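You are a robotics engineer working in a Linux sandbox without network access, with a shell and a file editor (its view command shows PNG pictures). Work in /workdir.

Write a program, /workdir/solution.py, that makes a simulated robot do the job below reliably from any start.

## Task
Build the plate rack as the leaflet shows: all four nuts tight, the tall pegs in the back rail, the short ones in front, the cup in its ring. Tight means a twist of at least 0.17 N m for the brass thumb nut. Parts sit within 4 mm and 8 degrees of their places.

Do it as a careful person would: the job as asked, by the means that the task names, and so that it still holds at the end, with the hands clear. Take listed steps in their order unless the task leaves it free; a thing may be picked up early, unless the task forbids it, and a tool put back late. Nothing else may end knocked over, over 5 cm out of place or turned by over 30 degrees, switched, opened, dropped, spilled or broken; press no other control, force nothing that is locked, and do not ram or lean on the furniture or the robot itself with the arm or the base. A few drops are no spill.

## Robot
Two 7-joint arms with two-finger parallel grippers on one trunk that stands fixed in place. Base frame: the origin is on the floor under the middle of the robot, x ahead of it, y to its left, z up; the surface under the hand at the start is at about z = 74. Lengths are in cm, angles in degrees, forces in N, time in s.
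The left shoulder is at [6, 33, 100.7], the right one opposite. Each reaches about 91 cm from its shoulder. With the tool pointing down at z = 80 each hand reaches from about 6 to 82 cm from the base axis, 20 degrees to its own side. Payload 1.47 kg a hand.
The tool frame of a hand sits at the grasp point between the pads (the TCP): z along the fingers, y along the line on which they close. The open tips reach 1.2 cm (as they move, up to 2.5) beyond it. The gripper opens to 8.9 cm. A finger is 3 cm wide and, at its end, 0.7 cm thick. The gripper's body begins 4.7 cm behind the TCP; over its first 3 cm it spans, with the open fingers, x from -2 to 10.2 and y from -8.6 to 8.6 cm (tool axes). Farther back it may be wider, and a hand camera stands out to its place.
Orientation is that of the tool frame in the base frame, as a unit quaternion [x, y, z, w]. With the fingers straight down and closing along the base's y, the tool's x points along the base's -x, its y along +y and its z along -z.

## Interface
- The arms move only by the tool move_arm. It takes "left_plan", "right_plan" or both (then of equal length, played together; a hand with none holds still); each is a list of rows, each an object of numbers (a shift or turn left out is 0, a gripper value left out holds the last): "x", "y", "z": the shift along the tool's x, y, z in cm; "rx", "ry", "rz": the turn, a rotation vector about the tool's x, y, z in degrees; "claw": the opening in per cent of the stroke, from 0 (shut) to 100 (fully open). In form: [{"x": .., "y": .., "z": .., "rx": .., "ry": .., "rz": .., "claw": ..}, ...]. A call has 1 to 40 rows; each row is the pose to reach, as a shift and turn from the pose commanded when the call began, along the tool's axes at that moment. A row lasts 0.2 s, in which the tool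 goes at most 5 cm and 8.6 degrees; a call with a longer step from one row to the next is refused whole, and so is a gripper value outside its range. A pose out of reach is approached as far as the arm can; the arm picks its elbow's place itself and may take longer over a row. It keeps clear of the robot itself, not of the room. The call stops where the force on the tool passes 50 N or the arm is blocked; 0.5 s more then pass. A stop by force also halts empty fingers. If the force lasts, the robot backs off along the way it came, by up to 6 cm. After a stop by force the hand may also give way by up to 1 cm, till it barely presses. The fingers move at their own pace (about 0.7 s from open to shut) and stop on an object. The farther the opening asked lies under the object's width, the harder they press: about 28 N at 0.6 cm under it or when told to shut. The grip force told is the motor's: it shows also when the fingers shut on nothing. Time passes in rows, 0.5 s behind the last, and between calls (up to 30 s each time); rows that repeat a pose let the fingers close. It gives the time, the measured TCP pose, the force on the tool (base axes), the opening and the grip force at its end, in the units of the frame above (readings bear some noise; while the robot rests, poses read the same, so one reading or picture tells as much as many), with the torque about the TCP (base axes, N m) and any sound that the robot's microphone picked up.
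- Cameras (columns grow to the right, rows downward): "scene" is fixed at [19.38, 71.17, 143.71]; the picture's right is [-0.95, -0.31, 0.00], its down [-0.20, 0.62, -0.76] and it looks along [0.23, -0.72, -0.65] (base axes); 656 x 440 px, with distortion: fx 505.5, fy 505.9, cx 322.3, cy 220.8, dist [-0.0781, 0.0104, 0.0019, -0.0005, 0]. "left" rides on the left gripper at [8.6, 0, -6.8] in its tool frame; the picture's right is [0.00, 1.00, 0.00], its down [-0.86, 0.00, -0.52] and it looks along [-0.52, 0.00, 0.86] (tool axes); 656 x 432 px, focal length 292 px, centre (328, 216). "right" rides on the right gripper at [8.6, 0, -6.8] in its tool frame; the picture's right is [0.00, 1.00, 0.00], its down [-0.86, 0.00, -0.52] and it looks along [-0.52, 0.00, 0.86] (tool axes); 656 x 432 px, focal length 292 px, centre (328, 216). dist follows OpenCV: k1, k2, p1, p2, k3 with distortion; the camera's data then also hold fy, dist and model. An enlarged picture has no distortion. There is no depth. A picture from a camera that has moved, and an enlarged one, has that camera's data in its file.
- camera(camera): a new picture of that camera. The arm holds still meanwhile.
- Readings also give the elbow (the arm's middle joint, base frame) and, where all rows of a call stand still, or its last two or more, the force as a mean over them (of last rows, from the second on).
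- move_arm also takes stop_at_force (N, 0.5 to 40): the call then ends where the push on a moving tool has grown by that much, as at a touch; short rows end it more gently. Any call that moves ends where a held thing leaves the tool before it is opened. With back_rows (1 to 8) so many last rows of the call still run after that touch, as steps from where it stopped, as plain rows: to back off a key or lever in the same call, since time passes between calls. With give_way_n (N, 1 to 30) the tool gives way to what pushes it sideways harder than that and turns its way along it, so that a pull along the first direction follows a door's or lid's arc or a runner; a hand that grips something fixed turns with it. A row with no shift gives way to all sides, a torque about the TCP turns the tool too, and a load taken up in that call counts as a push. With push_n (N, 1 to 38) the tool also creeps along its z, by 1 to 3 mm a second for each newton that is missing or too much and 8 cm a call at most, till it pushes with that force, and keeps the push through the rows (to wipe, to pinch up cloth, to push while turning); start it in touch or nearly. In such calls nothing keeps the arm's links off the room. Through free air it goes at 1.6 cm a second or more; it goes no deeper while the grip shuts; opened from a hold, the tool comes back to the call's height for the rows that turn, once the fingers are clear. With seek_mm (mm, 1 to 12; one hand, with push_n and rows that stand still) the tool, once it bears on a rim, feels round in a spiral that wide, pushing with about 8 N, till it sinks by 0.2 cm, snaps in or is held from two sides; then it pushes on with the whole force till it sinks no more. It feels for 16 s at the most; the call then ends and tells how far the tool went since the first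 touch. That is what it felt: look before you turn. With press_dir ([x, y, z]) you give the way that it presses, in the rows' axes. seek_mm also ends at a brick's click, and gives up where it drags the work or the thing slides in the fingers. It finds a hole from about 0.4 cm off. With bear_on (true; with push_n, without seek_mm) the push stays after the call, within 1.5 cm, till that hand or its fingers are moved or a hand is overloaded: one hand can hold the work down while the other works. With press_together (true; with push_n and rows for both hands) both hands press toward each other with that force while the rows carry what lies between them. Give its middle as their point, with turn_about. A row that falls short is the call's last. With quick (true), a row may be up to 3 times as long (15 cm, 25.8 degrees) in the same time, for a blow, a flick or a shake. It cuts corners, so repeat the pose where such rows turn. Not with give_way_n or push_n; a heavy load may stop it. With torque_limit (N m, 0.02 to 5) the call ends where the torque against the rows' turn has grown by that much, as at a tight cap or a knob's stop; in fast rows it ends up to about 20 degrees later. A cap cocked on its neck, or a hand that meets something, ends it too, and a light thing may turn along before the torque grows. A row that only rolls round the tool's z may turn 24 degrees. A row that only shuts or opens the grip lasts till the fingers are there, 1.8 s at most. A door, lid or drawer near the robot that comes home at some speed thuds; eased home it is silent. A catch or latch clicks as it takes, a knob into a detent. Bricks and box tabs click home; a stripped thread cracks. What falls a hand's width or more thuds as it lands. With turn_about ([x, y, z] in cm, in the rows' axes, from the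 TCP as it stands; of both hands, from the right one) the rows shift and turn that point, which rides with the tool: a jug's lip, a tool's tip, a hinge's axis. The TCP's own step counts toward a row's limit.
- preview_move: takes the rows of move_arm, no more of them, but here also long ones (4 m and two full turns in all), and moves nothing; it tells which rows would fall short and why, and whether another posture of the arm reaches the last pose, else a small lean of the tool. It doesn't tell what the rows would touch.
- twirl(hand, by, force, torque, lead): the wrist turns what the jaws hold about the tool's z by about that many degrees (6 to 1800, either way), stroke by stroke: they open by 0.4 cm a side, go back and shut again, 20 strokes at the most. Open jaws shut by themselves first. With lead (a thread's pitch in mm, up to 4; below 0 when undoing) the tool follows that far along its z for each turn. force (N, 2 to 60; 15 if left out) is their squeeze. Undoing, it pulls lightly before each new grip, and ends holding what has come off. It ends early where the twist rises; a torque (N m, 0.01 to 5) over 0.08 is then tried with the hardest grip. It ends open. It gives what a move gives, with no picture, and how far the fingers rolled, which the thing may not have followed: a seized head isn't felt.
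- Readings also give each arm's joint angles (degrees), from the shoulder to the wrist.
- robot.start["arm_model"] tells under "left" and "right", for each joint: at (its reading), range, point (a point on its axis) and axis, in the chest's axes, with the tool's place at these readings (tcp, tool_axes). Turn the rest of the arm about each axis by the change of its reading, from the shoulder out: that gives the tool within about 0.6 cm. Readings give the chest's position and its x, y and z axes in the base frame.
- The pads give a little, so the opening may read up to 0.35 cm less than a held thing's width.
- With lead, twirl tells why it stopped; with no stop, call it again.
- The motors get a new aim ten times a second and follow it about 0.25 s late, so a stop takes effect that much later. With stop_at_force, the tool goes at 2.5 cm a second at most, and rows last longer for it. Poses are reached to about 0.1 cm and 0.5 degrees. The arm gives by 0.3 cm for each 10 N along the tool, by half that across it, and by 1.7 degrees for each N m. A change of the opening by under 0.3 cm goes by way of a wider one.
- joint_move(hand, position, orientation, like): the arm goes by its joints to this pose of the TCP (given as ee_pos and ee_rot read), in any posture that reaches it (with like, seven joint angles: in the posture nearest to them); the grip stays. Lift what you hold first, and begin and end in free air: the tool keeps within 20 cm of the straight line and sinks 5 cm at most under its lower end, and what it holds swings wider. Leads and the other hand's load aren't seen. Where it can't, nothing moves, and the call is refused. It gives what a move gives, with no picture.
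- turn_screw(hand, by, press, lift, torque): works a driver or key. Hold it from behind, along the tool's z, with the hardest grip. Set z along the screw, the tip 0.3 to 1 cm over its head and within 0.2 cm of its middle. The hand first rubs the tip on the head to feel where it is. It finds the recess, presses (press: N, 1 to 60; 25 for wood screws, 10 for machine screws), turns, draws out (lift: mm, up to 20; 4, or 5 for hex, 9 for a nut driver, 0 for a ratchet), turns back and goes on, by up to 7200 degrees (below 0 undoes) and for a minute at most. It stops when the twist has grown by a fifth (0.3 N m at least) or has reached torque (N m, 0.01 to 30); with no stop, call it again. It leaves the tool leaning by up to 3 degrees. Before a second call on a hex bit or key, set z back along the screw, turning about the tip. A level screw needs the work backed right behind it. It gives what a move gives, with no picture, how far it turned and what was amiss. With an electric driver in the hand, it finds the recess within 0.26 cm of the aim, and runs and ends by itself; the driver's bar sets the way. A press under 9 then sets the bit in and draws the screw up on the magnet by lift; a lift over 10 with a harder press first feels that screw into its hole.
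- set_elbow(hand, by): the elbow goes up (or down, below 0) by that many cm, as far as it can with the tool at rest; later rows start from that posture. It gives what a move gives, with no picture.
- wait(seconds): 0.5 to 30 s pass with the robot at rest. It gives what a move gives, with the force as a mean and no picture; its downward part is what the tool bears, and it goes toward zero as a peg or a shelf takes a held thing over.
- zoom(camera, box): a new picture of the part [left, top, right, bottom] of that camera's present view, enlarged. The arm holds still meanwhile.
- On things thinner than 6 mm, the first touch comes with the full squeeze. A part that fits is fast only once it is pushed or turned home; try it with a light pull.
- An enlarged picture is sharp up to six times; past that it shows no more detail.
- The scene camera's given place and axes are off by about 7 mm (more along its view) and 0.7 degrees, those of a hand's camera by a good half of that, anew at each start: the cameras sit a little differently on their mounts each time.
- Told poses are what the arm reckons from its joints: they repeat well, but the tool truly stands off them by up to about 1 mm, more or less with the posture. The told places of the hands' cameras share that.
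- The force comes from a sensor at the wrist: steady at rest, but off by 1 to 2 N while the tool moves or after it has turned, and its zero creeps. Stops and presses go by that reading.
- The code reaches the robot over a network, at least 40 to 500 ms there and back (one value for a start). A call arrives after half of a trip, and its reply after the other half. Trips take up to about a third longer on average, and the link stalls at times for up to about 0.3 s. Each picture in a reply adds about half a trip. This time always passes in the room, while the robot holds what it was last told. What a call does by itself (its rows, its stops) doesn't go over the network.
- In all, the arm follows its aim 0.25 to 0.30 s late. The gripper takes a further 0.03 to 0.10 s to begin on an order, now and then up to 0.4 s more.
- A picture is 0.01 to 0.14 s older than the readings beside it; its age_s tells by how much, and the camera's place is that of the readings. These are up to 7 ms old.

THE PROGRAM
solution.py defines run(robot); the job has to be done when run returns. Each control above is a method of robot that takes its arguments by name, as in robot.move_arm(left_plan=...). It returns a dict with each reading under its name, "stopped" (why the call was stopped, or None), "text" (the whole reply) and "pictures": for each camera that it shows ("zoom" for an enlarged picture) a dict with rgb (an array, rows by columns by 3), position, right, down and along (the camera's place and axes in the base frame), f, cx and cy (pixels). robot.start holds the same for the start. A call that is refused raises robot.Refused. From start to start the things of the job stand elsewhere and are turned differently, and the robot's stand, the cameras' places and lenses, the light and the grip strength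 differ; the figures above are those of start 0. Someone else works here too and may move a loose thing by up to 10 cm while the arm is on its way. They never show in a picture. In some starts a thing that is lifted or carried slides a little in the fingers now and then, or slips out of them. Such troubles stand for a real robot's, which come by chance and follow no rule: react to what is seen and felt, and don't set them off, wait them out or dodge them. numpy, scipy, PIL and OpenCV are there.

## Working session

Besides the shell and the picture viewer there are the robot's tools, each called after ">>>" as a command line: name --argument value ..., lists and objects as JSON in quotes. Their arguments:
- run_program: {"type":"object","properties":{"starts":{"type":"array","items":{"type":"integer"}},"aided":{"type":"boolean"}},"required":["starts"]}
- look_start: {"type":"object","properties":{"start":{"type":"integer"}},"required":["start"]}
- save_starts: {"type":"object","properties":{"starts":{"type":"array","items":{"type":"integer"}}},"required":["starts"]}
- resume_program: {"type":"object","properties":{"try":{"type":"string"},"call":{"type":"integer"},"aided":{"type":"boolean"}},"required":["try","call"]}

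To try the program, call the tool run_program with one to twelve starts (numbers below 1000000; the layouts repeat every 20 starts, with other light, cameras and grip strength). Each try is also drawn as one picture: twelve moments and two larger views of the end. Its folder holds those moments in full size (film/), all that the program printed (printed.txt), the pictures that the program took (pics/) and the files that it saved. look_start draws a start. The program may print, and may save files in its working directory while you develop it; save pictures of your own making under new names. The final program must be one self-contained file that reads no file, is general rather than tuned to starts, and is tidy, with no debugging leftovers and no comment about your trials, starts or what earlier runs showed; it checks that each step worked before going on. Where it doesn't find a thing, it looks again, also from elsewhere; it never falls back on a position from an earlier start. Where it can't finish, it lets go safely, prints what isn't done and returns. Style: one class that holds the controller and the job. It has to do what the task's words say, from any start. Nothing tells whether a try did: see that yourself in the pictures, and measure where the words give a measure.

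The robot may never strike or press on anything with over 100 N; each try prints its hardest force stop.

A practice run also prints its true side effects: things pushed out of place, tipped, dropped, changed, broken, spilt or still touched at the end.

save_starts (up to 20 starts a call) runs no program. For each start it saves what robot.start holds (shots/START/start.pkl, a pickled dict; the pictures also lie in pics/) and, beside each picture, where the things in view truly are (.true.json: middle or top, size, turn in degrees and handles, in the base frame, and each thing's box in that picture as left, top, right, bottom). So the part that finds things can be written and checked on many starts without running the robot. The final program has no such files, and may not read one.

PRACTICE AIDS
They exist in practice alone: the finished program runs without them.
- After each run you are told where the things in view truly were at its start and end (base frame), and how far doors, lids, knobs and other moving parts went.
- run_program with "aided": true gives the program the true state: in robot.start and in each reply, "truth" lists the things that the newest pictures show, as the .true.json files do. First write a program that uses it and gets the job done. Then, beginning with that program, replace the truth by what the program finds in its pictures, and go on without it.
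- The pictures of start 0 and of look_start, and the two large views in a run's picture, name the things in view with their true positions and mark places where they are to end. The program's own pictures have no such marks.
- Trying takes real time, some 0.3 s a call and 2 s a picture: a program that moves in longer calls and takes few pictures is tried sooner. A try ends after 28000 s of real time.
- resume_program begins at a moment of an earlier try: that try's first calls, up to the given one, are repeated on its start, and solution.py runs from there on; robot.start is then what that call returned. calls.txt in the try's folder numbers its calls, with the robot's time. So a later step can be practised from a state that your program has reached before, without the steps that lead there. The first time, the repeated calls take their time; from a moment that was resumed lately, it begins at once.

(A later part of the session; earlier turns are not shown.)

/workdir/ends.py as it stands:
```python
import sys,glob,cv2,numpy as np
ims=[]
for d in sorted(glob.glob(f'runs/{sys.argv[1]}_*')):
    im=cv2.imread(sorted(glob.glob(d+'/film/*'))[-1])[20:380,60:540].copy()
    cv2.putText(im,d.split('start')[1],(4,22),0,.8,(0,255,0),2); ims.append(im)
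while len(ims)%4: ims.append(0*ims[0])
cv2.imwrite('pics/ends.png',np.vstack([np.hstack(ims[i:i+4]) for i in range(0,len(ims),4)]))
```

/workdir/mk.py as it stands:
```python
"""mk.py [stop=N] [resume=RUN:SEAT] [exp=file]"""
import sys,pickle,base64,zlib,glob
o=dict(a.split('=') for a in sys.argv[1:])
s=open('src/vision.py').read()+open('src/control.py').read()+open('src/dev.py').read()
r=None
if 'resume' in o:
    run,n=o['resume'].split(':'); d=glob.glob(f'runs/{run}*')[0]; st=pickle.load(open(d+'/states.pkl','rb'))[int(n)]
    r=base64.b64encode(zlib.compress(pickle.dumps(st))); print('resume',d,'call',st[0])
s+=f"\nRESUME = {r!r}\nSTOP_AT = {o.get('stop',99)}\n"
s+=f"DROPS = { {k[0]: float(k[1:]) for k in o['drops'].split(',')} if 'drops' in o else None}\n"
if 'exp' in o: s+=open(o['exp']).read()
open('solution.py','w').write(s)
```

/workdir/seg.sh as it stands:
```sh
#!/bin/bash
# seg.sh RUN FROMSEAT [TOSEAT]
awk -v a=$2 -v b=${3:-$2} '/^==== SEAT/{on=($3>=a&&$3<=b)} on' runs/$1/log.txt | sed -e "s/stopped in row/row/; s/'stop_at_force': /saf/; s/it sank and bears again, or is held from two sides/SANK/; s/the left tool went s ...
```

>>> resume_program --try "022_start140" --call 122

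```text
start 140: the program ran to its end; ended at 1044 s after 270 calls; force stops 0; side effects: none; picture: runs/025_start140/film.png
truly, at the start (base frame, cm): blue drip board middle [52.7, 5.8, 76.8], turned -91.0 degrees; notched bearer middle [48.7, 28.8, 75.0], turned -96.0 degrees; peg rail middle [30.4, 6.2, 75.0], turned -87.0 degrees; notched bearer middle [55.9, 35.2, 75.0], turned -91.0 degrees; peg rail middle [36.8, 6.2, 75.0], turned -83.0 degrees; short peg middle [59.7, -24.4, 77.9], turned -83.0 degrees; short peg middle [56.1, -24.8, 77.9], turned -83.0 degrees; short peg middle [52.6, -25.3, 77.9], turned -83.0 degrees; short peg middle [49.0, -25.7, 77.9], turned -83.0 degrees; short peg middle [45.4, -26.1, 77.9], turned -83.0 degrees; tall peg middle [60.4, -29.9, 80.1], turned -83.0 degrees; tall peg middle [56.8, -30.4, 80.1], turned -83.0 degrees; tall peg middle [53.2, -30.8, 80.1], turned -83.0 degrees; tall peg middle [49.7, -31.2, 80.1], turned -83.0 degrees; tall peg middle [46.1, -31.7, 80.1], turned -83.0 degrees; cutlery cup middle [34.3, 32.9, 78.5], turned -77.0 degrees
truly, at the end (base frame, cm): blue drip board middle [52.5, 5.8, 76.8], turned -91.0 degrees; notched bearer middle [52.4, -1.4, 76.2], turned -91.0 degrees; peg rail middle [56.8, 9.8, 77.4], turned -91.0 degrees; notched bearer middle [52.8, 21.0, 76.2], turned -91.0 degrees; peg rail middle [48.4, 9.8, 77.4], turned -91.0 degrees; short peg middle [56.1, -24.8, 77.9], turned -83.0 degrees; short peg middle [52.6, -25.3, 77.9], turned -83.0 degrees; short peg middle [49.0, -25.7, 77.9], turned -83.0 degrees; short peg middle [45.4, -26.1, 77.9], turned -83.0 degrees; tall peg middle [60.4, -29.9, 80.1], turned -83.0 degrees; tall peg middle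 [56.8, -30.4, 80.1], turned -83.0 degrees; tall peg middle [53.2, -30.8, 80.1], turned -83.0 degrees; tall peg middle [49.7, -31.2, 80.1], turned -83.0 degrees; tall peg middle [46.1, -31.7, 80.1], turned -83.0 degrees; cutlery cup middle [52.3, -7.8, 79.7], turned -78.0 degrees; brass thumb nut middle [31.4, -13.9, 74.7], turned -20.0 degrees
```

```bash
cd /workdir && python3 ev.py 025
```

```text
025_start140 
  18: c124 s (z76.7 u-0.0 0.99) UP s*2 (z78.5 u1.0 0.99)
  19: c124 s (z76.7 u-0.0 0.96) UP s (z78.5 u1.0 1.)
  20: c125 s (z76.7 u-0.0 0.96) UP s*2 (z78.5 u1.0 0.98)
  21: c124 s (z76.7 u-0.0 0.99) UP s*2 (z78.5 u1.0 1.)
  22: c124 s (z76.7 u0.0 0.98) UP s x s (z78.5 u1.0 0.99)
```

```bash
cd /workdir && python3 mk.py && df -h /workdir | tail -1
```

```text
/dev/vda        252G   14G   68G  17% /
```

>>> run_program --starts '[159,160,161,162,163,164,165,166,167,168,169,170]'

```text
start 159: the program ran to its end; ended at 1167 s after 626 calls; force stops 0; side effects: none; picture: runs/026_start159/film.png
truly, at the start (base frame, cm): blue drip board middle [46.5, 5.8, 76.8], turned -90.0 degrees; notched bearer middle [41.3, 27.5, 75.0], turned 94.0 degrees; peg rail middle [25.8, 9.4, 75.0], turned -94.0 degrees; notched bearer middle [47.4, 35.4, 75.0], turned -91.0 degrees; peg rail middle [31.1, 13.6, 75.0], turned -90.0 degrees; short peg middle [48.1, -17.4, 77.9], turned -91.0 degrees; short peg middle [44.5, -17.3, 77.9], turned -91.0 degrees; short peg middle [40.9, -17.2, 77.9], turned -91.0 degrees; short peg middle [37.3, -17.2, 77.9], turned -91.0 degrees; short peg middle [33.7, -17.1, 77.9], turned -91.0 degrees; tall peg middle [48.0, -23.0, 80.1], turned -91.0 degrees; tall peg middle [44.4, -22.9, 80.1], turned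 -91.0 degrees; tall peg middle [40.8, -22.8, 80.1], turned -91.0 degrees; tall peg middle [37.2, -22.8, 80.1], turned -91.0 degrees; tall peg middle [33.6, -22.7, 80.1], turned -91.0 degrees; cutlery cup middle [30.9, 36.0, 78.5], turned -159.0 degrees
truly, at the end (base frame, cm): blue drip board middle [46.5, 5.9, 76.8], turned -90.0 degrees; notched bearer middle [46.5, -1.4, 76.2], turned 90.0 degrees; peg rail middle [50.8, 9.9, 77.4], turned -90.0 degrees; notched bearer middle [46.6, 21.1, 76.2], turned -90.0 degrees; peg rail middle [42.4, 9.8, 77.4], turned -90.0 degrees; short peg middle [42.4, 3.0, 80.3], turned -135.0 degrees; short peg middle [42.4, 6.4, 80.3], turned -180.0 degrees; short peg middle [42.4, 9.8, 80.3], turned -180.0 degrees; short peg middle [42.4, 13.2, 80.3], turned 180.0 degrees; short peg middle [42.4, 16.6, 80.3], turned 180.0 degrees; tall peg middle [50.8, 3.0, 82.5], turned -136.0 degrees; tall peg middle [50.8, 6.5, 82.5], turned -168.0 degrees; tall peg middle [50.8, 9.8, 82.5], turned 180.0 degrees; tall peg middle [50.8, 13.2, 82.5], turned -168.0 degrees; tall peg middle [50.8, 16.7, 82.5], turned -180.0 degrees; cutlery cup middle [46.5, -7.7, 79.7], turned 110.0 degrees
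The rack is built.

start 160: the program ran to its end; ended at 1367 s after 653 calls; force stops 0; side effects: none; picture: runs/026_start160/film.png
truly, at the start (base frame, cm): blue drip board middle [52.7, 5.8, 76.8], turned -91.0 degrees; notched bearer middle [48.7, 28.8, 75.0], turned -96.0 degrees; peg rail middle [30.4, 6.2, 75.0], turned -87.0 degrees; notched bearer middle [55.9, 35.2, 75.0], turned -91.0 degrees; peg rail middle [36.8, 6.2, 75.0], turned -83.0 degrees; short peg middle [59.7, -24.4, 77.9], turned -83.0 degrees; short peg middle [56.1, -24.8, 77.9], turned -83.0 degrees; short peg middle [52.6, -25.3, 77.9], turned -83.0 degrees; short peg middle [49.0, -25.7, 77.9], turned -83.0 degrees; short peg middle [45.4, -26.1, 77.9], turned -83.0 degrees; tall peg middle [60.4, -29.9, 80.1], turned -83.0 degrees; tall peg middle [56.8, -30.4, 80.1], turned -83.0 degrees; tall peg middle [53.2, -30.8, 80.1], turned -83.0 degrees; tall peg middle [49.7, -31.2, 80.1], turned -83.0 degrees; tall peg middle [46.1, -31.7, 80.1], turned -83.0 degrees; cutlery cup middle [34.3, 32.9, 78.5], turned -77.0 degrees
truly, at the end (base frame, cm): blue drip board middle [52.3, 5.9, 76.8], turned -91.0 degrees; notched bearer middle [52.2, -1.3, 76.2], turned -91.0 degrees; peg rail middle [56.6, 9.9, 77.4], turned -91.0 degrees; notched bearer middle [52.5, 21.1, 76.2], turned -91.0 degrees; peg rail middle [48.2, 10.0, 77.4], turned -91.0 degrees; short peg middle [48.1, 3.2, 80.3], turned 27.0 degrees; short peg middle [48.1, 6.6, 80.3], turned -1.0 degrees; short peg middle [48.2, 10.0, 80.3], turned 27.0 degrees; short peg middle [48.2, 13.4, 80.3], turned 23.0 degrees; short peg middle [48.2, 16.8, 80.3], turned -1.0 degrees; tall peg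 middle [56.5, 3.1, 82.5], turned -16.0 degrees; tall peg middle [56.5, 6.5, 82.5], turned -1.0 degrees; tall peg middle [56.6, 9.9, 82.5], turned 22.0 degrees; tall peg middle [56.6, 13.3, 82.5], turned 0.0 degrees; tall peg middle [56.6, 16.7, 82.5], turned -106.0 degrees; cutlery cup middle [52.1, -7.6, 79.7], turned -46.0 degrees
The rack is built.

start 161: the program ran to its end; ended at 1165 s after 655 calls; force stops 0; side effects: none; picture: runs/026_start161/film.png
truly, at the start (base frame, cm): blue drip board middle [47.3, 24.9, 76.8], turned -91.0 degrees; notched bearer middle [33.6, 54.4, 75.0], turned -60.0 degrees; peg rail middle [27.2, 23.2, 75.0], turned -82.0 degrees; notched bearer middle [59.1, 53.7, 75.0], turned -96.0 degrees; peg rail middle [36.2, 35.4, 75.0], turned -89.0 degrees; short peg middle [59.7, -6.0, 77.9], turned -104.0 degrees; short peg middle [56.2, -5.1, 77.9], turned -104.0 degrees; short peg middle [52.7, -4.2, 77.9], turned -104.0 degrees; short peg middle [49.2, -3.4, 77.9], turned -104.0 degrees; short peg middle [45.7, -2.5, 77.9], turned -104.0 degrees; tall peg middle [58.3, -11.4, 80.1], turned -104.0 degrees; tall peg middle [54.8, -10.5, 80.1], turned -104.0 degrees; tall peg middle [51.3, -9.7, 80.1], turned -104.0 degrees; tall peg middle [47.8, -8.8, 80.1], turned -104.0 degrees; tall peg middle [44.3, -7.9, 80.1], turned -104.0 degrees; cutlery cup middle [28.4, 41.8, 78.5], turned 104.0 degrees
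truly, at the end (base frame, cm): blue drip board middle [47.0, 24.9, 76.8], turned -91.0 degrees; notched bearer middle [46.9, 17.7, 76.2], turned -92.0 degrees; peg rail middle [51.4, 28.7, 77.4], turned -91.0 degrees; notched bearer middle [47.4, 40.0, 76.2], turned -91.0 degrees; peg rail middle [42.9, 29.0, 77.4], turned -92.0 degrees; short peg middle [42.8, 22.2, 80.3], turned -122.0 degrees; short peg middle [42.9, 25.7, 80.3], turned -166.0 degrees; short peg middle [42.9, 29.0, 80.3], turned 179.0 degrees; short peg middle [43.0, 32.4, 80.3], turned 179.0 degrees; short peg middle [43.1, 35.9, 80.3], turned 178.0 degrees; tall peg middle [51.2, 21.9, 82.5], turned -131.0 degrees; tall peg middle [51.3, 25.3, 82.5], turned 178.0 degrees; tall peg middle [51.4, 28.7, 82.5], turned 179.0 degrees; tall peg middle [51.4, 32.1, 82.5], turned 179.0 degrees; tall peg middle [51.5, 35.5, 82.5], turned 179.0 degrees; cutlery cup middle [46.8, 11.4, 79.7], turned 13.0 degrees
Trying again: the fingers did not get hold of the rail.
The rack is built.

start 162: the program ran to its end; ended at 1059 s after 631 calls; force stops 0; side effects: none; picture: runs/026_start162/film.png
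truly, at the start (base frame, cm): blue drip board middle [60.6, 23.2, 76.8], turned -86.0 degrees; notched bearer middle [59.8, 51.2, 75.0], turned -79.0 degrees; peg rail middle [42.7, 24.4, 75.0], turned -83.0 degrees; notched bearer middle [43.5, 57.5, 75.0], turned -63.0 degrees; peg rail middle [48.3, 23.1, 75.0], turned -90.0 degrees; short peg middle [75.2, -2.7, 77.9], turned -90.0 degrees; short peg middle [71.6, -2.7, 77.9], turned -90.0 degrees; short peg middle [68.0, -2.7, 77.9], turned -90.0 degrees; short peg middle [64.4, -2.7, 77.9], turned -90.0 degrees; short peg middle [60.8, -2.7, 77.9], turned -90.0 degrees; tall peg middle [75.2, -8.3, 80.1], turned -90.0 degrees; tall peg middle [71.6, -8.3, 80.1], turned -90.0 degrees; tall peg middle [68.0, -8.3, 80.1], turned -90.0 degrees; tall peg middle [64.4, -8.3, 80.1], turned -90.0 degrees; tall peg middle [60.8, -8.3, 80.1], turned -90.0 degrees; cutlery cup middle [46.5, 46.3, 78.5], turned -103.0 degrees
truly, at the end (base frame, cm): blue drip board middle [60.4, 23.2, 76.8], turned -86.0 degrees; notched bearer middle [59.3, 38.4, 76.2], turned -86.0 degrees; peg rail middle [64.3, 27.5, 77.4], turned -86.0 degrees; notched bearer middle [60.8, 16.0, 76.2], turned -86.0 degrees; peg rail middle [55.9, 26.8, 77.4], turned -86.0 degrees; short peg middle [56.3, 20.0, 80.3], turned -131.0 degrees; short peg middle [56.1, 23.4, 80.3], turned -176.0 degrees; short peg middle [55.9, 26.8, 80.3], turned -161.0 degrees; short peg middle [55.7, 30.2, 80.3], turned -161.0 degrees; short peg middle [55.4, 33.6, 80.3], turned -177.0 degrees; tall peg middle [64.7, 20.6, 82.5], turned -131.0 degrees; tall peg middle [64.5, 24.1, 82.5], turned -161.0 degrees; tall peg middle [64.3, 27.5, 82.5], turned -176.0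 degrees; tall peg middle [64.1, 30.9, 82.5], turned -176.0 degrees; tall peg middle [63.9, 34.3, 82.5], turned -176.0 degrees; cutlery cup middle [61.3, 9.6, 79.7], turned 171.0 degrees
The rack is built.

start 163: the program ran to its end; ended at 1184 s after 576 calls; force stops 0; side effects: none; picture: runs/026_start163/film.png
truly, at the start (base frame, cm): blue drip board middle [44.8, 16.4, 76.8], turned -90.0 degrees; notched bearer middle [43.8, 40.2, 75.0], turned 102.0 degrees; peg rail middle [26.3, 26.6, 75.0], turned -87.0 degrees; notched bearer middle [49.2, 48.5, 75.0], turned 77.0 degrees; peg rail middle [32.6, 17.3, 75.0], turned -88.0 degrees; short peg middle [55.0, -10.1, 77.9], turned -109.0 degrees; short peg middle [51.6, -8.9, 77.9], turned -109.0 degrees; short peg middle [48.2, -7.8, 77.9], turned -109.0 degrees; short peg middle [44.8, -6.6, 77.9], turned -109.0 degrees; short peg middle [41.4, -5.4, 77.9], turned -109.0 degrees; tall peg middle [53.2, -15.4, 80.1], turned -109.0 degrees; tall peg middle [49.8, -14.2, 80.1], turned -109.0 degrees; tall peg middle [46.4, -13.1, 80.1], turned -109.0 degrees; tall peg middle [43.0, -11.9, 80.1], turned -109.0 degrees; tall peg middle [39.6, -10.7, 80.1], turned -109.0 degrees; cutlery cup middle [33.2, 50.8, 78.5], turned -104.0 degrees
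truly, at the end (base frame, cm): blue drip board middle [44.7, 16.4, 76.8], turned -90.0 degrees; notched bearer middle [44.6, 9.2, 76.2], turned 90.0 degrees; peg rail middle [48.9, 20.4, 77.4], turned -90.0 degrees; notched bearer middle [44.8, 31.6, 76.2], turned 90.0 degrees; peg rail middle [40.5, 20.5, 77.4], turned -90.0 degrees; short peg middle [40.4, 13.7, 80.3], turned -135.0 degrees; short peg middle [40.5, 17.1, 80.3], turned -180.0 degrees; short peg middle [40.5, 20.5, 80.3], turned -179.0 degrees; short peg middle [40.5, 23.9, 80.3], turned -180.0 degrees; short peg middle [40.5, 27.3, 80.3], turned 180.0 degrees; tall peg middle [48.9, 13.6, 82.5], turned -150.0 degrees; tall peg middle [48.9, 17.0, 82.5], turned 179.0 degrees; tall peg middle [48.9, 20.4, 82.5], turned 180.0 degrees; tall peg middle [49.0, 23.8, 82.5], turned 179.0 degrees; tall peg middle [49.0, 27.2, 82.5], turned 180.0 degrees; cutlery cup middle [44.6, 2.9, 79.7], turned 165.0 degrees
The rack is built.

start 164: the program ran to its end; ended at 1206 s after 666 calls; force stops 0; side effects: none; picture: runs/026_start164/film.png
truly, at the start (base frame, cm): blue drip board middle [50.0, 8.9, 76.8], turned -93.0 degrees; notched bearer middle [48.7, 31.5, 75.0], turned -86.0 degrees; peg rail middle [32.3, 13.4, 75.0], turned -97.0 degrees; notched bearer middle [49.4, 41.8, 75.0], turned -84.0 degrees; peg rail middle [38.1, 10.7, 75.0], turned -91.0 degrees; short peg middle [57.8, -21.6, 77.9], turned -119.0 degrees; short peg middle [54.6, -19.9, 77.9], turned -119.0 degrees; short peg middle [51.5, -18.2, 77.9], turned -119.0 degrees; short peg middle [48.3, -16.4, 77.9], turned -119.0 degrees; short peg middle [45.2, -14.7, 77.9], turned -119.0 degrees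; tall peg middle [55.1, -26.5, 80.1], turned -119.0 degrees; tall peg middle [52.0, -24.8, 80.1], turned -119.0 degrees; tall peg middle [48.8, -23.1, 80.1], turned -119.0 degrees; tall peg middle [45.6, -21.4, 80.1], turned -119.0 degrees; tall peg middle [42.5, -19.6, 80.1], turned -119.0 degrees; cutlery cup middle [35.9, 39.8, 78.5], turned -112.0 degrees
truly, at the end (base frame, cm): blue drip board middle [49.9, 8.9, 76.8], turned -93.0 degrees; notched bearer middle [49.5, 1.8, 76.2], turned -93.0 degrees; peg rail middle [54.3, 12.6, 77.4], turned -93.0 degrees; notched bearer middle [50.8, 24.0, 76.2], turned -93.0 degrees; peg rail middle [45.9, 13.1, 77.4], turned -93.0 degrees; short peg middle [45.5, 6.3, 80.3], turned -3.0 degrees; short peg middle [45.7, 9.7, 80.3], turned -3.0 degrees; short peg middle [45.9, 13.1, 80.3], turned 177.0 degrees; short peg middle [46.1, 16.5, 80.3], turned 177.0 degrees; short peg middle [46.3, 19.9, 80.3], turned 177.0 degrees; tall peg middle [53.9, 5.8, 82.5], turned -18.0 degrees; tall peg middle [54.1, 9.2, 82.5], turned 176.0 degrees; tall peg middle [54.3, 12.6, 82.5], turned -173.0 degrees; tall peg middle [54.5, 16.0, 82.5], turned -173.0 degrees; tall peg middle [54.7, 19.4, 82.5], turned -172.0 degrees; cutlery cup middle [49.1, -4.6, 79.7], turned -131.0 degrees
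The rack is built.

start 165: the program ran to its end; ended at 1163 s after 613 calls; force stops 0; side effects: none; picture: runs/026_start165/film.png
truly, at the start (base frame, cm): blue drip board middle [46.4, 15.5, 76.8], turned -95.0 degrees; notched bearer middle [48.1, 37.4, 75.0], turned -90.0 degrees; peg rail middle [26.5, 13.5, 75.0], turned -83.0 degrees; notched bearer middle [53.8, 45.6, 75.0], turned -89.0 degrees; peg rail middle [33.3, 13.1, 75.0], turned -90.0 degrees; short peg middle [51.6, -11.6, 77.9], turned -101.0 degrees; short peg middle [48.1, -10.9, 77.9], turned -101.0 degrees; short peg middle [44.5, -10.2, 77.9], turned -101.0 degrees; short peg middle [41.0, -9.5, 77.9], turned -101.0 degrees; short peg middle [37.5, -8.8, 77.9], turned -101.0 degrees; tall peg middle [50.5, -17.1, 80.1], turned -101.0 degrees; tall peg middle [47.0, -16.4, 80.1], turned -101.0 degrees; tall peg middle [43.5, -15.7, 80.1], turned -101.0 degrees; tall peg middle [39.9, -15.0, 80.1], turned -101.0 degrees; tall peg middle [36.4, -14.3, 80.1], turned -101.0 degrees; cutlery cup middle [30.4, 41.6, 78.5], turned -119.0 degrees
truly, at the end (base frame, cm): blue drip board middle [46.2, 15.5, 76.8], turned -96.0 degrees; notched bearer middle [45.5, 8.4, 76.2], turned -96.0 degrees; peg rail middle [50.7, 19.1, 77.4], turned -96.0 degrees; notched bearer middle [47.6, 30.7, 76.2], turned -96.0 degrees; peg rail middle [42.4, 19.9, 77.4], turned -96.0 degrees; short peg middle [41.7, 13.2, 80.3], turned -95.0 degrees; short peg middle [42.0, 16.5, 80.3], turned 175.0 degrees; short peg middle [42.4, 19.9, 80.3], turned 174.0 degrees; short peg middle [42.7, 23.3, 80.3], turned 175.0 degrees; short peg middle [43.0, 26.7, 80.3], turned 174.0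 degrees; tall peg middle [50.1, 12.3, 82.5], turned -156.0 degrees; tall peg middle [50.4, 15.7, 82.5], turned 174.0 degrees; tall peg middle [50.7, 19.1, 82.5], turned 174.0 degrees; tall peg middle [51.0, 22.5, 82.5], turned 175.0 degrees; tall peg middle [51.4, 25.9, 82.5], turned 174.0 degrees; cutlery cup middle [44.8, 2.1, 79.7], turned -140.0 degrees
The rack is built.

start 166: the program ran to its end; ended at 1231 s after 652 calls; force stops 0; side effects: none; picture: runs/026_start166/film.png
truly, at the start (base frame, cm): blue drip board middle [51.4, 6.6, 76.8], turned -91.0 degrees; notched bearer middle [48.5, 27.7, 75.0], turned -92.0 degrees; peg rail middle [30.2, 16.4, 75.0], turned -91.0 degrees; notched bearer middle [56.0, 37.8, 75.0], turned 101.0 degrees; peg rail middle [38.3, 9.8, 75.0], turned -99.0 degrees; short peg middle [56.0, -17.6, 77.9], turned -74.0 degrees; short peg middle [52.5, -18.6, 77.9], turned -74.0 degrees; short peg middle [49.1, -19.6, 77.9], turned -74.0 degrees; short peg middle [45.6, -20.5, 77.9], turned -74.0 degrees; short peg middle [42.1, -21.5, 77.9], turned -74.0 degrees; tall peg middle [57.5, -23.0, 80.1], turned -74.0 degrees; tall peg middle [54.0, -24.0, 80.1], turned -74.0 degrees; tall peg middle [50.6, -25.0, 80.1], turned -74.0 degrees; tall peg middle [47.1, -25.9, 80.1], turned -74.0 degrees; tall peg middle [43.7, -26.9, 80.1], turned -74.0 degrees; cutlery cup middle [39.2, 36.6, 78.5], turned -98.0 degrees
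truly, at the end (base frame, cm): blue drip board middle [51.3, 6.6, 76.8], turned -91.0 degrees; notched bearer middle [51.2, -0.6, 76.2], turned -91.0 degrees; peg rail middle [55.6, 10.5, 77.4], turned -91.0 degrees; notched bearer middle [51.5, 21.8, 76.2], turned 89.0 degrees; peg rail middle [47.2, 10.7, 77.4], turned -91.0 degrees; short peg middle [47.1, 3.9, 80.3], turned -1.0 degrees; short peg middle [47.1, 7.3, 80.3], turned 1.0 degrees; short peg middle [47.2, 10.7, 80.3], turned -1.0 degrees; short peg middle [47.3, 14.1, 80.3], turned -1.0 degrees; short peg middle [47.3, 17.5, 80.3], turned -1.0 degrees; tall peg middle [55.4, 3.7, 82.5], turned -1.0 degrees; tall peg middle [55.5, 7.1, 82.5], turned -1.0 degrees; tall peg middle [55.5, 10.5, 82.5], turned -1.0 degrees; tall peg middle [55.6, 13.9, 82.5], turned -105.0 degrees; tall peg middle [55.7, 17.3, 82.5], turned -106.0 degrees; cutlery cup middle [51.0, -6.9, 79.7], turned 165.0 degrees
Trying again: the fingers did not get hold of the bearer.
The rack is built.

start 167: the program ran to its end; ended at 1348 s after 667 calls; force stops 0; side effects: none; picture: runs/026_start167/film.png
truly, at the start (base frame, cm): blue drip board middle [47.9, 7.4, 76.8], turned -89.0 degrees; notched bearer middle [60.1, 37.0, 75.0], turned 113.0 degrees; peg rail middle [27.8, 9.4, 75.0], turned -88.0 degrees; notched bearer middle [43.3, 35.1, 75.0], turned -18.0 degrees; peg rail middle [35.0, 10.9, 75.0], turned -88.0 degrees; short peg middle [50.5, -18.1, 77.9], turned -96.0 degrees; short peg middle [46.9, -17.7, 77.9], turned -96.0 degrees; short peg middle [43.4, -17.3, 77.9], turned -96.0 degrees; short peg middle [39.8, -16.9, 77.9], turned -96.0 degrees; short peg middle [36.2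, -16.5, 77.9], turned -96.0 degrees; tall peg middle [49.9, -23.6, 80.1], turned -96.0 degrees; tall peg middle [46.3, -23.2, 80.1], turned -96.0 degrees; tall peg middle [42.7, -22.8, 80.1], turned -96.0 degrees; tall peg middle [39.2, -22.4, 80.1], turned -96.0 degrees; tall peg middle [35.6, -22.0, 80.1], turned -96.0 degrees; cutlery cup middle [29.6, 31.5, 78.5], turned 63.0 degrees
truly, at the end (base frame, cm): blue drip board middle [47.7, 7.4, 76.8], turned -89.0 degrees; notched bearer middle [47.5, 22.6, 76.2], turned 91.0 degrees; peg rail middle [51.9, 11.5, 77.4], turned -89.0 degrees; notched bearer middle [47.9, 0.2, 76.2], turned -89.0 degrees; peg rail middle [43.4, 11.4, 77.4], turned -89.0 degrees; short peg middle [43.5, 4.6, 80.3], turned 1.0 degrees; short peg middle [43.5, 8.0, 80.3], turned 1.0 degrees; short peg middle [43.5, 11.4, 80.3], turned 1.0 degrees; short peg middle [43.4, 14.8, 80.3], turned 1.0 degrees; short peg middle [43.3, 18.2, 80.3], turned 1.0 degrees; tall peg middle [52.0, 4.7, 82.5], turned 1.0 degrees; tall peg middle [51.9, 8.1, 82.5], turned 1.0 degrees; tall peg middle [51.9, 11.5, 82.5], turned -179.0 degrees; tall peg middle [51.8, 14.9, 82.5], turned -179.0 degrees; tall peg middle [51.7, 18.3, 82.5], turned -179.0 degrees; cutlery cup middle [48.1, -6.1, 79.7], turned 78.0 degrees
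Trying again: the fingers did not get hold of the bearer.
The rack is built.

start 168: the program ran to its end; ended at 1213 s after 645 calls; force stops 0; side effects: none; picture: runs/026_start168/film.png
truly, at the start (base frame, cm): blue drip board middle [57.4, 20.5, 76.8], turned -87.0 degrees; notched bearer middle [56.9, 42.8, 75.0], turned -81.0 degrees; peg rail middle [35.7, 21.6, 75.0], turned -88.0 degrees; notched bearer middle [55.7, 50.3, 75.0], turned 93.0 degrees; peg rail middle [43.7, 16.7, 75.0], turned -85.0 degrees; short peg middle [59.1, -6.6, 77.9], turned -67.0 degrees; short peg middle [55.8, -8.1, 77.9], turned -67.0 degrees; short peg middle [52.5, -9.5, 77.9], turned -67.0 degrees; short peg middle [49.2, -10.9, 77.9], turned -67.0 degrees; short peg middle [45.9, -12.3, 77.9], turned -67.0 degrees; tall peg middle [61.3, -11.8, 80.1], turned -67.0 degrees; tall peg middle [58.0, -13.2, 80.1], turned -67.0 degrees; tall peg middle [54.7, -14.6, 80.1], turned -67.0 degrees; tall peg middle [51.4, -16.1, 80.1], turned -67.0 degrees; tall peg middle [48.1, -17.5, 80.1], turned -67.0 degrees; cutlery cup middle [44.6, 43.5, 78.5], turned -97.0 degrees
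truly, at the end (base frame, cm): blue drip board middle [57.0, 20.4, 76.8], turned -88.0 degrees; notched bearer middle [57.2, 13.1, 76.2], turned -88.0 degrees; peg rail middle [61.1, 24.5, 77.4], turned -88.0 degrees; notched bearer middle [56.5, 35.6, 76.2], turned 92.0 degrees; peg rail middle [52.6, 24.2, 77.4], turned -88.0 degrees; short peg middle [52.9, 17.4, 80.3], turned -88.0 degrees; short peg middle [52.7, 20.8, 80.3], turned -163.0 degrees; short peg middle [52.6, 24.2, 80.3], turned -178.0 degrees; short peg middle [52.5, 27.6, 80.3], turned 11.0 degrees; short peg middle [52.4, 31.0, 80.3], turned 2.0 degrees; tall peg middle [61.3, 17.7, 82.5], turned -121.0 degrees; tall peg middle [61.2, 21.0, 82.5], turned -163.0 degrees; tall peg middle [61.1, 24.5, 82.5], turned -167.0 degrees; tall peg middle [61.0, 27.8, 82.5], turned -163.0 degrees; tall peg middle [60.9, 31.2, 82.5], turned 3.0 degrees; cutlery cup middle [57.5, 6.8, 79.7], turned 175.0 degrees
The rack is built.

start 169: the program ran to its end; ended at 1253 s after 627 calls; force stops 0; side effects: none; picture: runs/026_start169/film.png
truly, at the start (base frame, cm): blue drip board middle [54.9, 16.3, 76.8], turned -91.0 degrees; notched bearer middle [55.2, 38.6, 75.0], turned -85.0 degrees; peg rail middle [38.8, 15.0, 75.0], turned -89.0 degrees; notched bearer middle [42.6, 46.1, 75.0], turned -115.0 degrees; peg rail middle [43.4, 11.5, 75.0], turned -89.0 degrees; short peg middle [67.5, -17.6, 77.9], turned -119.0 degrees; short peg middle [64.4, -15.9, 77.9], turned -119.0 degrees; short peg middle [61.2, -14.1, 77.9], turned -119.0 degrees; short peg middle [58.1, -12.4, 77.9], turned -119.0 degrees; short peg middle [55.0, -10.6, 77.9], turned -119.0 degrees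; tall peg middle [64.8, -22.5, 80.1], turned -119.0 degrees; tall peg middle [61.7, -20.8, 80.1], turned -119.0 degrees; tall peg middle [58.5, -19.0, 80.1], turned -119.0 degrees; tall peg middle [55.4, -17.3, 80.1], turned -119.0 degrees; tall peg middle [52.2, -15.5, 80.1], turned -119.0 degrees; cutlery cup middle [38.2, 36.0, 78.5], turned -120.0 degrees
truly, at the end (base frame, cm): blue drip board middle [54.8, 16.4, 76.8], turned -92.0 degrees; notched bearer middle [55.2, 31.5, 76.2], turned -92.0 degrees; peg rail middle [59.1, 20.2, 77.4], turned -92.0 degrees; notched bearer middle [54.6, 9.2, 76.2], turned -92.0 degrees; peg rail middle [50.8, 20.5, 77.4], turned -92.0 degrees; short peg middle [50.6, 13.7, 80.3], turned -79.0 degrees; short peg middle [50.7, 17.1, 80.3], turned -2.0 degrees; short peg middle [50.8, 20.5, 80.3], turned 178.0 degrees; short peg middle [50.8, 23.9, 80.3], turned 179.0 degrees; short peg middle [51.0, 27.3, 80.3], turned 178.0 degrees; tall peg middle [58.9, 13.4, 82.5], turned -2.0 degrees; tall peg middle [59.1, 16.8, 82.5], turned 178.0 degrees; tall peg middle [59.1, 20.2, 82.5], turned 178.0 degrees; tall peg middle [59.2, 23.6, 82.5], turned 178.0 degrees; tall peg middle [59.3, 27.0, 82.5], turned 178.0 degrees; cutlery cup middle [54.4, 2.8, 79.7], turned 148.0 degrees
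The rack is built.

start 170: the program ran to its end; ended at 1389 s after 660 calls; force stops 0; side effects: none; picture: runs/026_start170/film.png
truly, at the start (base frame, cm): blue drip board middle [57.3, 2.0, 76.8], turned -91.0 degrees; notched bearer middle [56.1, 26.6, 75.0], turned -98.0 degrees; peg rail middle [34.6, -1.3, 75.0], turned -91.0 degrees; notched bearer middle [62.8, 34.5, 75.0], turned -92.0 degrees; peg rail middle [43.4, 6.3, 75.0], turned -76.0 degrees; short peg middle [66.9, -26.8, 77.9], turned -105.0 degrees; short peg middle [63.4, -25.9, 77.9], turned -105.0 degrees; short peg middle [59.9, -25.0, 77.9], turned -105.0 degrees; short peg middle [56.4, -24.1, 77.9], turned -105.0 degrees; short peg middle [52.9, -23.2, 77.9], turned -105.0 degrees; tall peg middle [65.5, -32.2, 80.1], turned -105.0 degrees; tall peg middle [62.0, -31.3, 80.1], turned -105.0 degrees; tall peg middle [58.5, -30.4, 80.1], turned -105.0 degrees; tall peg middle [55.0, -29.5, 80.1], turned -105.0 degrees; tall peg middle [51.5, -28.6, 80.1], turned -105.0 degrees; cutlery cup middle [41.0, 28.7, 78.5], turned 18.0 degrees
truly, at the end (base frame, cm): blue drip board middle [57.2, 2.0, 76.8], turned -91.0 degrees; notched bearer middle [57.1, -5.2, 76.2], turned -91.0 degrees; peg rail middle [53.1, 6.1, 77.4], turned -91.0 degrees; notched bearer middle [57.5, 17.2, 76.2], turned -91.0 degrees; peg rail middle [61.5, 6.0, 77.4], turned -91.0 degrees; short peg middle [53.0, -0.6, 80.3], turned 31.0 degrees; short peg middle [53.0, 2.7, 80.3], turned -1.0 degrees; short peg middle [53.1, 6.2, 80.3], turned -1.0 degrees; short peg middle [53.2, 9.5, 80.3], turned 0.0 degrees; short peg middle [53.2, 13.0, 80.3], turned -1.0 degrees; tall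 peg middle [61.4, -0.8, 82.5], turned 2.0 degrees; tall peg middle [61.5, 2.6, 82.5], turned -1.0 degrees; tall peg middle [61.5, 6.0, 82.5], turned -1.0 degrees; tall peg middle [61.6, 9.4, 82.5], turned -1.0 degrees; tall peg middle [61.6, 12.8, 82.5], turned -46.0 degrees; cutlery cup middle [57.1, -11.5, 79.7], turned 47.0 degrees
Trying again: the rail stuck on its studs.
The rack is built.
```

```bash
cd /workdir; python3 ev.py 026
```

```text
026_start159 clean
026_start160 clean
026_start161 
  3: miss s (z75.0 u1.0 0.95)
026_start162 clean
026_start163 clean
026_start164 clean
026_start165 clean
026_start166 
  1: miss s (z75.0 u1.0 0.95)
026_start167 
  1: miss s (z75.0 u1.0 0.94)
026_start168 clean
026_start169 clean
026_start170 
  2: stuck s (z77.4 u1.0 0.94)
```

```bash
cd /workdir && python3 ends.py 026 && W=170 ./seg.sh 026_start170 2 | cut -c1-220 | head -80
```

```text
==== SEAT 2 call 69
plan rail left 0.141 [43.39 6.32 76.85 -76.36 0.] [61.53 5.93 79.25 -90.95 0.] 0
#70 t153.7 l mv 2 [49.42 1.48 100.68] [6.8 15. -0.] o3.33/0 J 67 -27 57 51
#71 t157.9 l mv 16 [43.38 6.35 83.4] [-76.4 -0.2 -0.] o3.33/0 J 61 -26 42 -46
#72 V28 sight 1
sight rail [0.01 -0.04 0. 0. 0. -0.07] 1 0.883
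#73 t160.3 l mv 5 [43.47 6.28 78.91] [-76.4 -0.2 -0.] o3.33/0 J 59 -23 35 -49
#74 t162.8 l mv 8 {saf7} [43.41 6.28 76.78] [-76.4 -0.2 -0.] F [0.1 0.1 -0.2] M [-0.01 0.01 0.] o3.33/0 J 58 -22 32 -51
#75 t164.3 l mv 2 [43.42 6.27 76.89] [-76.4 -0.2 -0.] o2.4/27 J 58 -22 32 -51
#76 V29 measure_grip 1
grip rail change [0.03 0. -0.01 -0. 0.12 0.03] 0.972 0.694
#77 t168.2 l mv 12 [57.24 0.95 84.54] [-91. 0. 0.] o2.4/27 J 49 -21 56 -68
#78 V30 measure_grip 1
grip rail change [-0.03 0. -0.02 -0. 0.11 -0.02] 0.958 0.694
#79 V31 over_seat 1
board [-0. 0.05 -0.06 0. 0. 0.13] 1 0.149
#80 t172.0 l mv 9 [61.59 5.91 82.65] [-91. 0. 0.] o2.4/27 J 43 -22 56 -75
bring [-0.02 -0.04 0.01] 0.138
#81 t177.3 l mv 28 {saf10} [61.6 5.85 80.17] [-91. 0. 0.2] F [1. -0.5 1.1] M [0.13 0.01 0.01] o2.4/27 J 42 -20 53 -75 row 22: FORCE LINE
gap rail 0.907 [0.02 -0.02]
#82 t183.7 l mv 3 {'push_n': 8, 'seek_mm': 2.5} [61.6 6.03 79.24] [-90.8 3.4 0.1] F [0. -0.7 1.2] M [0.17 0.02 0.08] o2.4/27 J 39 -18 50 -78 row 3: SANK MEAS {'went': [-0
gap after seek rail -0.0221 [0.02 -0.02]
#83 V32 sight 1
sight rail [0.07 -0.01 0.01 0. 1.12 -0.16] 0.705 0.641
#84 V33 measure_grip 1
grip rail change [-0.05 -0. 0.01 0. 3.61 0.06] 0.979 0.684
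#85 t187.6 l mv 2 [61.61 6.03 79.24] [-90.8 3.4 0.1] o3.23/0 J 39 -18 50 -78
TROUBLE the rail stuck on its studs
#86 t191.8 l mv 16 [61.28 10. 95.78] [-85.8 15.2 -0.2] o3.23/0 J 32 -17 62 -80
#87 t193.7 l mv 2 [61.28 10. 95.76] [-85.8 15.2 -0.2] o8.9/0 J 32 -17 62 -80
#88 V34 view_from_above 1
board [-0. 0.02 0.03 0. 0. 0.01] 1 0.186
strays 1 [([61.61, 5.95, 77.38, 1. , 0.97, 0.93]), ([63.82, 4.35, 75. , -0.01, 0.94, 0.62]), ([61.53, -0.83, 77.54, 1. , 0.86, 0.66]), ([66.09, 6.05, 75.14, 0. , 0.83, 0.
#89 t200.2 l mv 7 [53.35 10.37 96.58] [-89.8 15.2 -0.1] o8.9/0 J 35 -16 58 -80
#90 V35 view_from_above 1.3
#91 t203.9 l mv 11 [63.24 12.04 94.8] [-43.4 30.1 0.] o8.9/0 J 38 -21 30 -52
#92 t205.2 l set_elbow {'by': 25} [63.23 12.03 94.78] [-42.9 30.1 0.1] o8.9/0 J 38 -22 30 -52
#93 V36 view_from_above 1.3
strays 2 [([61.57, 5.95, 77.41, 1. , 0.94, 0.89]), ([66.32, 6.05, 75.6 , 0.04, 0.76, 0.57])]
plan rail left 0.121 [61.57 5.95 79.26 -90.87 0.] [61.6 5.94 79.25 -90.82 -0.03] 0
#94 t215.0 l mv 2 [63.24 12.03 94.79] [-42.9 30.1 0.1] o3.26/0 J 38 -22 30 -52
#95 t218.4 l mv 12 [61.62 5.96 85.7] [-90.6 -0.2 -0.1] o3.26/0 J 39 -17 59 -71
#96 V37 sight 1
sight rail [-0.03 -0.04 0. 0. -0. 0.05] 0.994 0.752
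#97 t220.8 l mv 5 [61.54 5.87 81.38] [-90.6 -0.2 -0.1] o3.26/0 J 40 -18 54 -72
#98 t223.3 l mv 8 {saf7} [61.58 5.92 79.25] [-90.6 -0.2 -0.1] F [0.1 -0.1 -0.2] M [0. 0.01 -0.01] o3.26/0 J 39 -17 52 -73
#99 t225.2 l mv 2 [61.59 5.91 79.28] [-90.6 -0.2 -0.1] o2.4/27 J 39 -17 52 -73
#100 V38 measure_grip 1
grip rail change [-0.06 0.01 -0.07 0. 0.13 -0.14] 0.993 0.694
#101 t228.3 l mv 11 {saf10} [61.6 5.91 79.28] [-90.6 -0.2 -0.2] F [-0.8 0.3 1.2] M [0.12 -0.02 0.04] o2.4/27 J 39 -17 52 -73 row 9: FORCE LINE
gap rail -0.0629 [0.02 0.04]
#102 V39 sight 1
sight rail [-0.01 -0. -0.01 0. 0.06 0.] 0.992 0.626
#103 t230.3 l mv 2 [61.6 5.9 79.28] [-90.6 -0.2 -0.2] o3.23/0 J 39 -17 52 -73
#104 t232.4 l mv 6 [61.55 5.92 83.76] [-90.6 -0.2 -0.2] o3.23/0 J 39 -17 57 -72
#105 V40 sight 1
sight rail [0.01 0.01 0.01 0. 0. 0.02] 0.974 0.748
```

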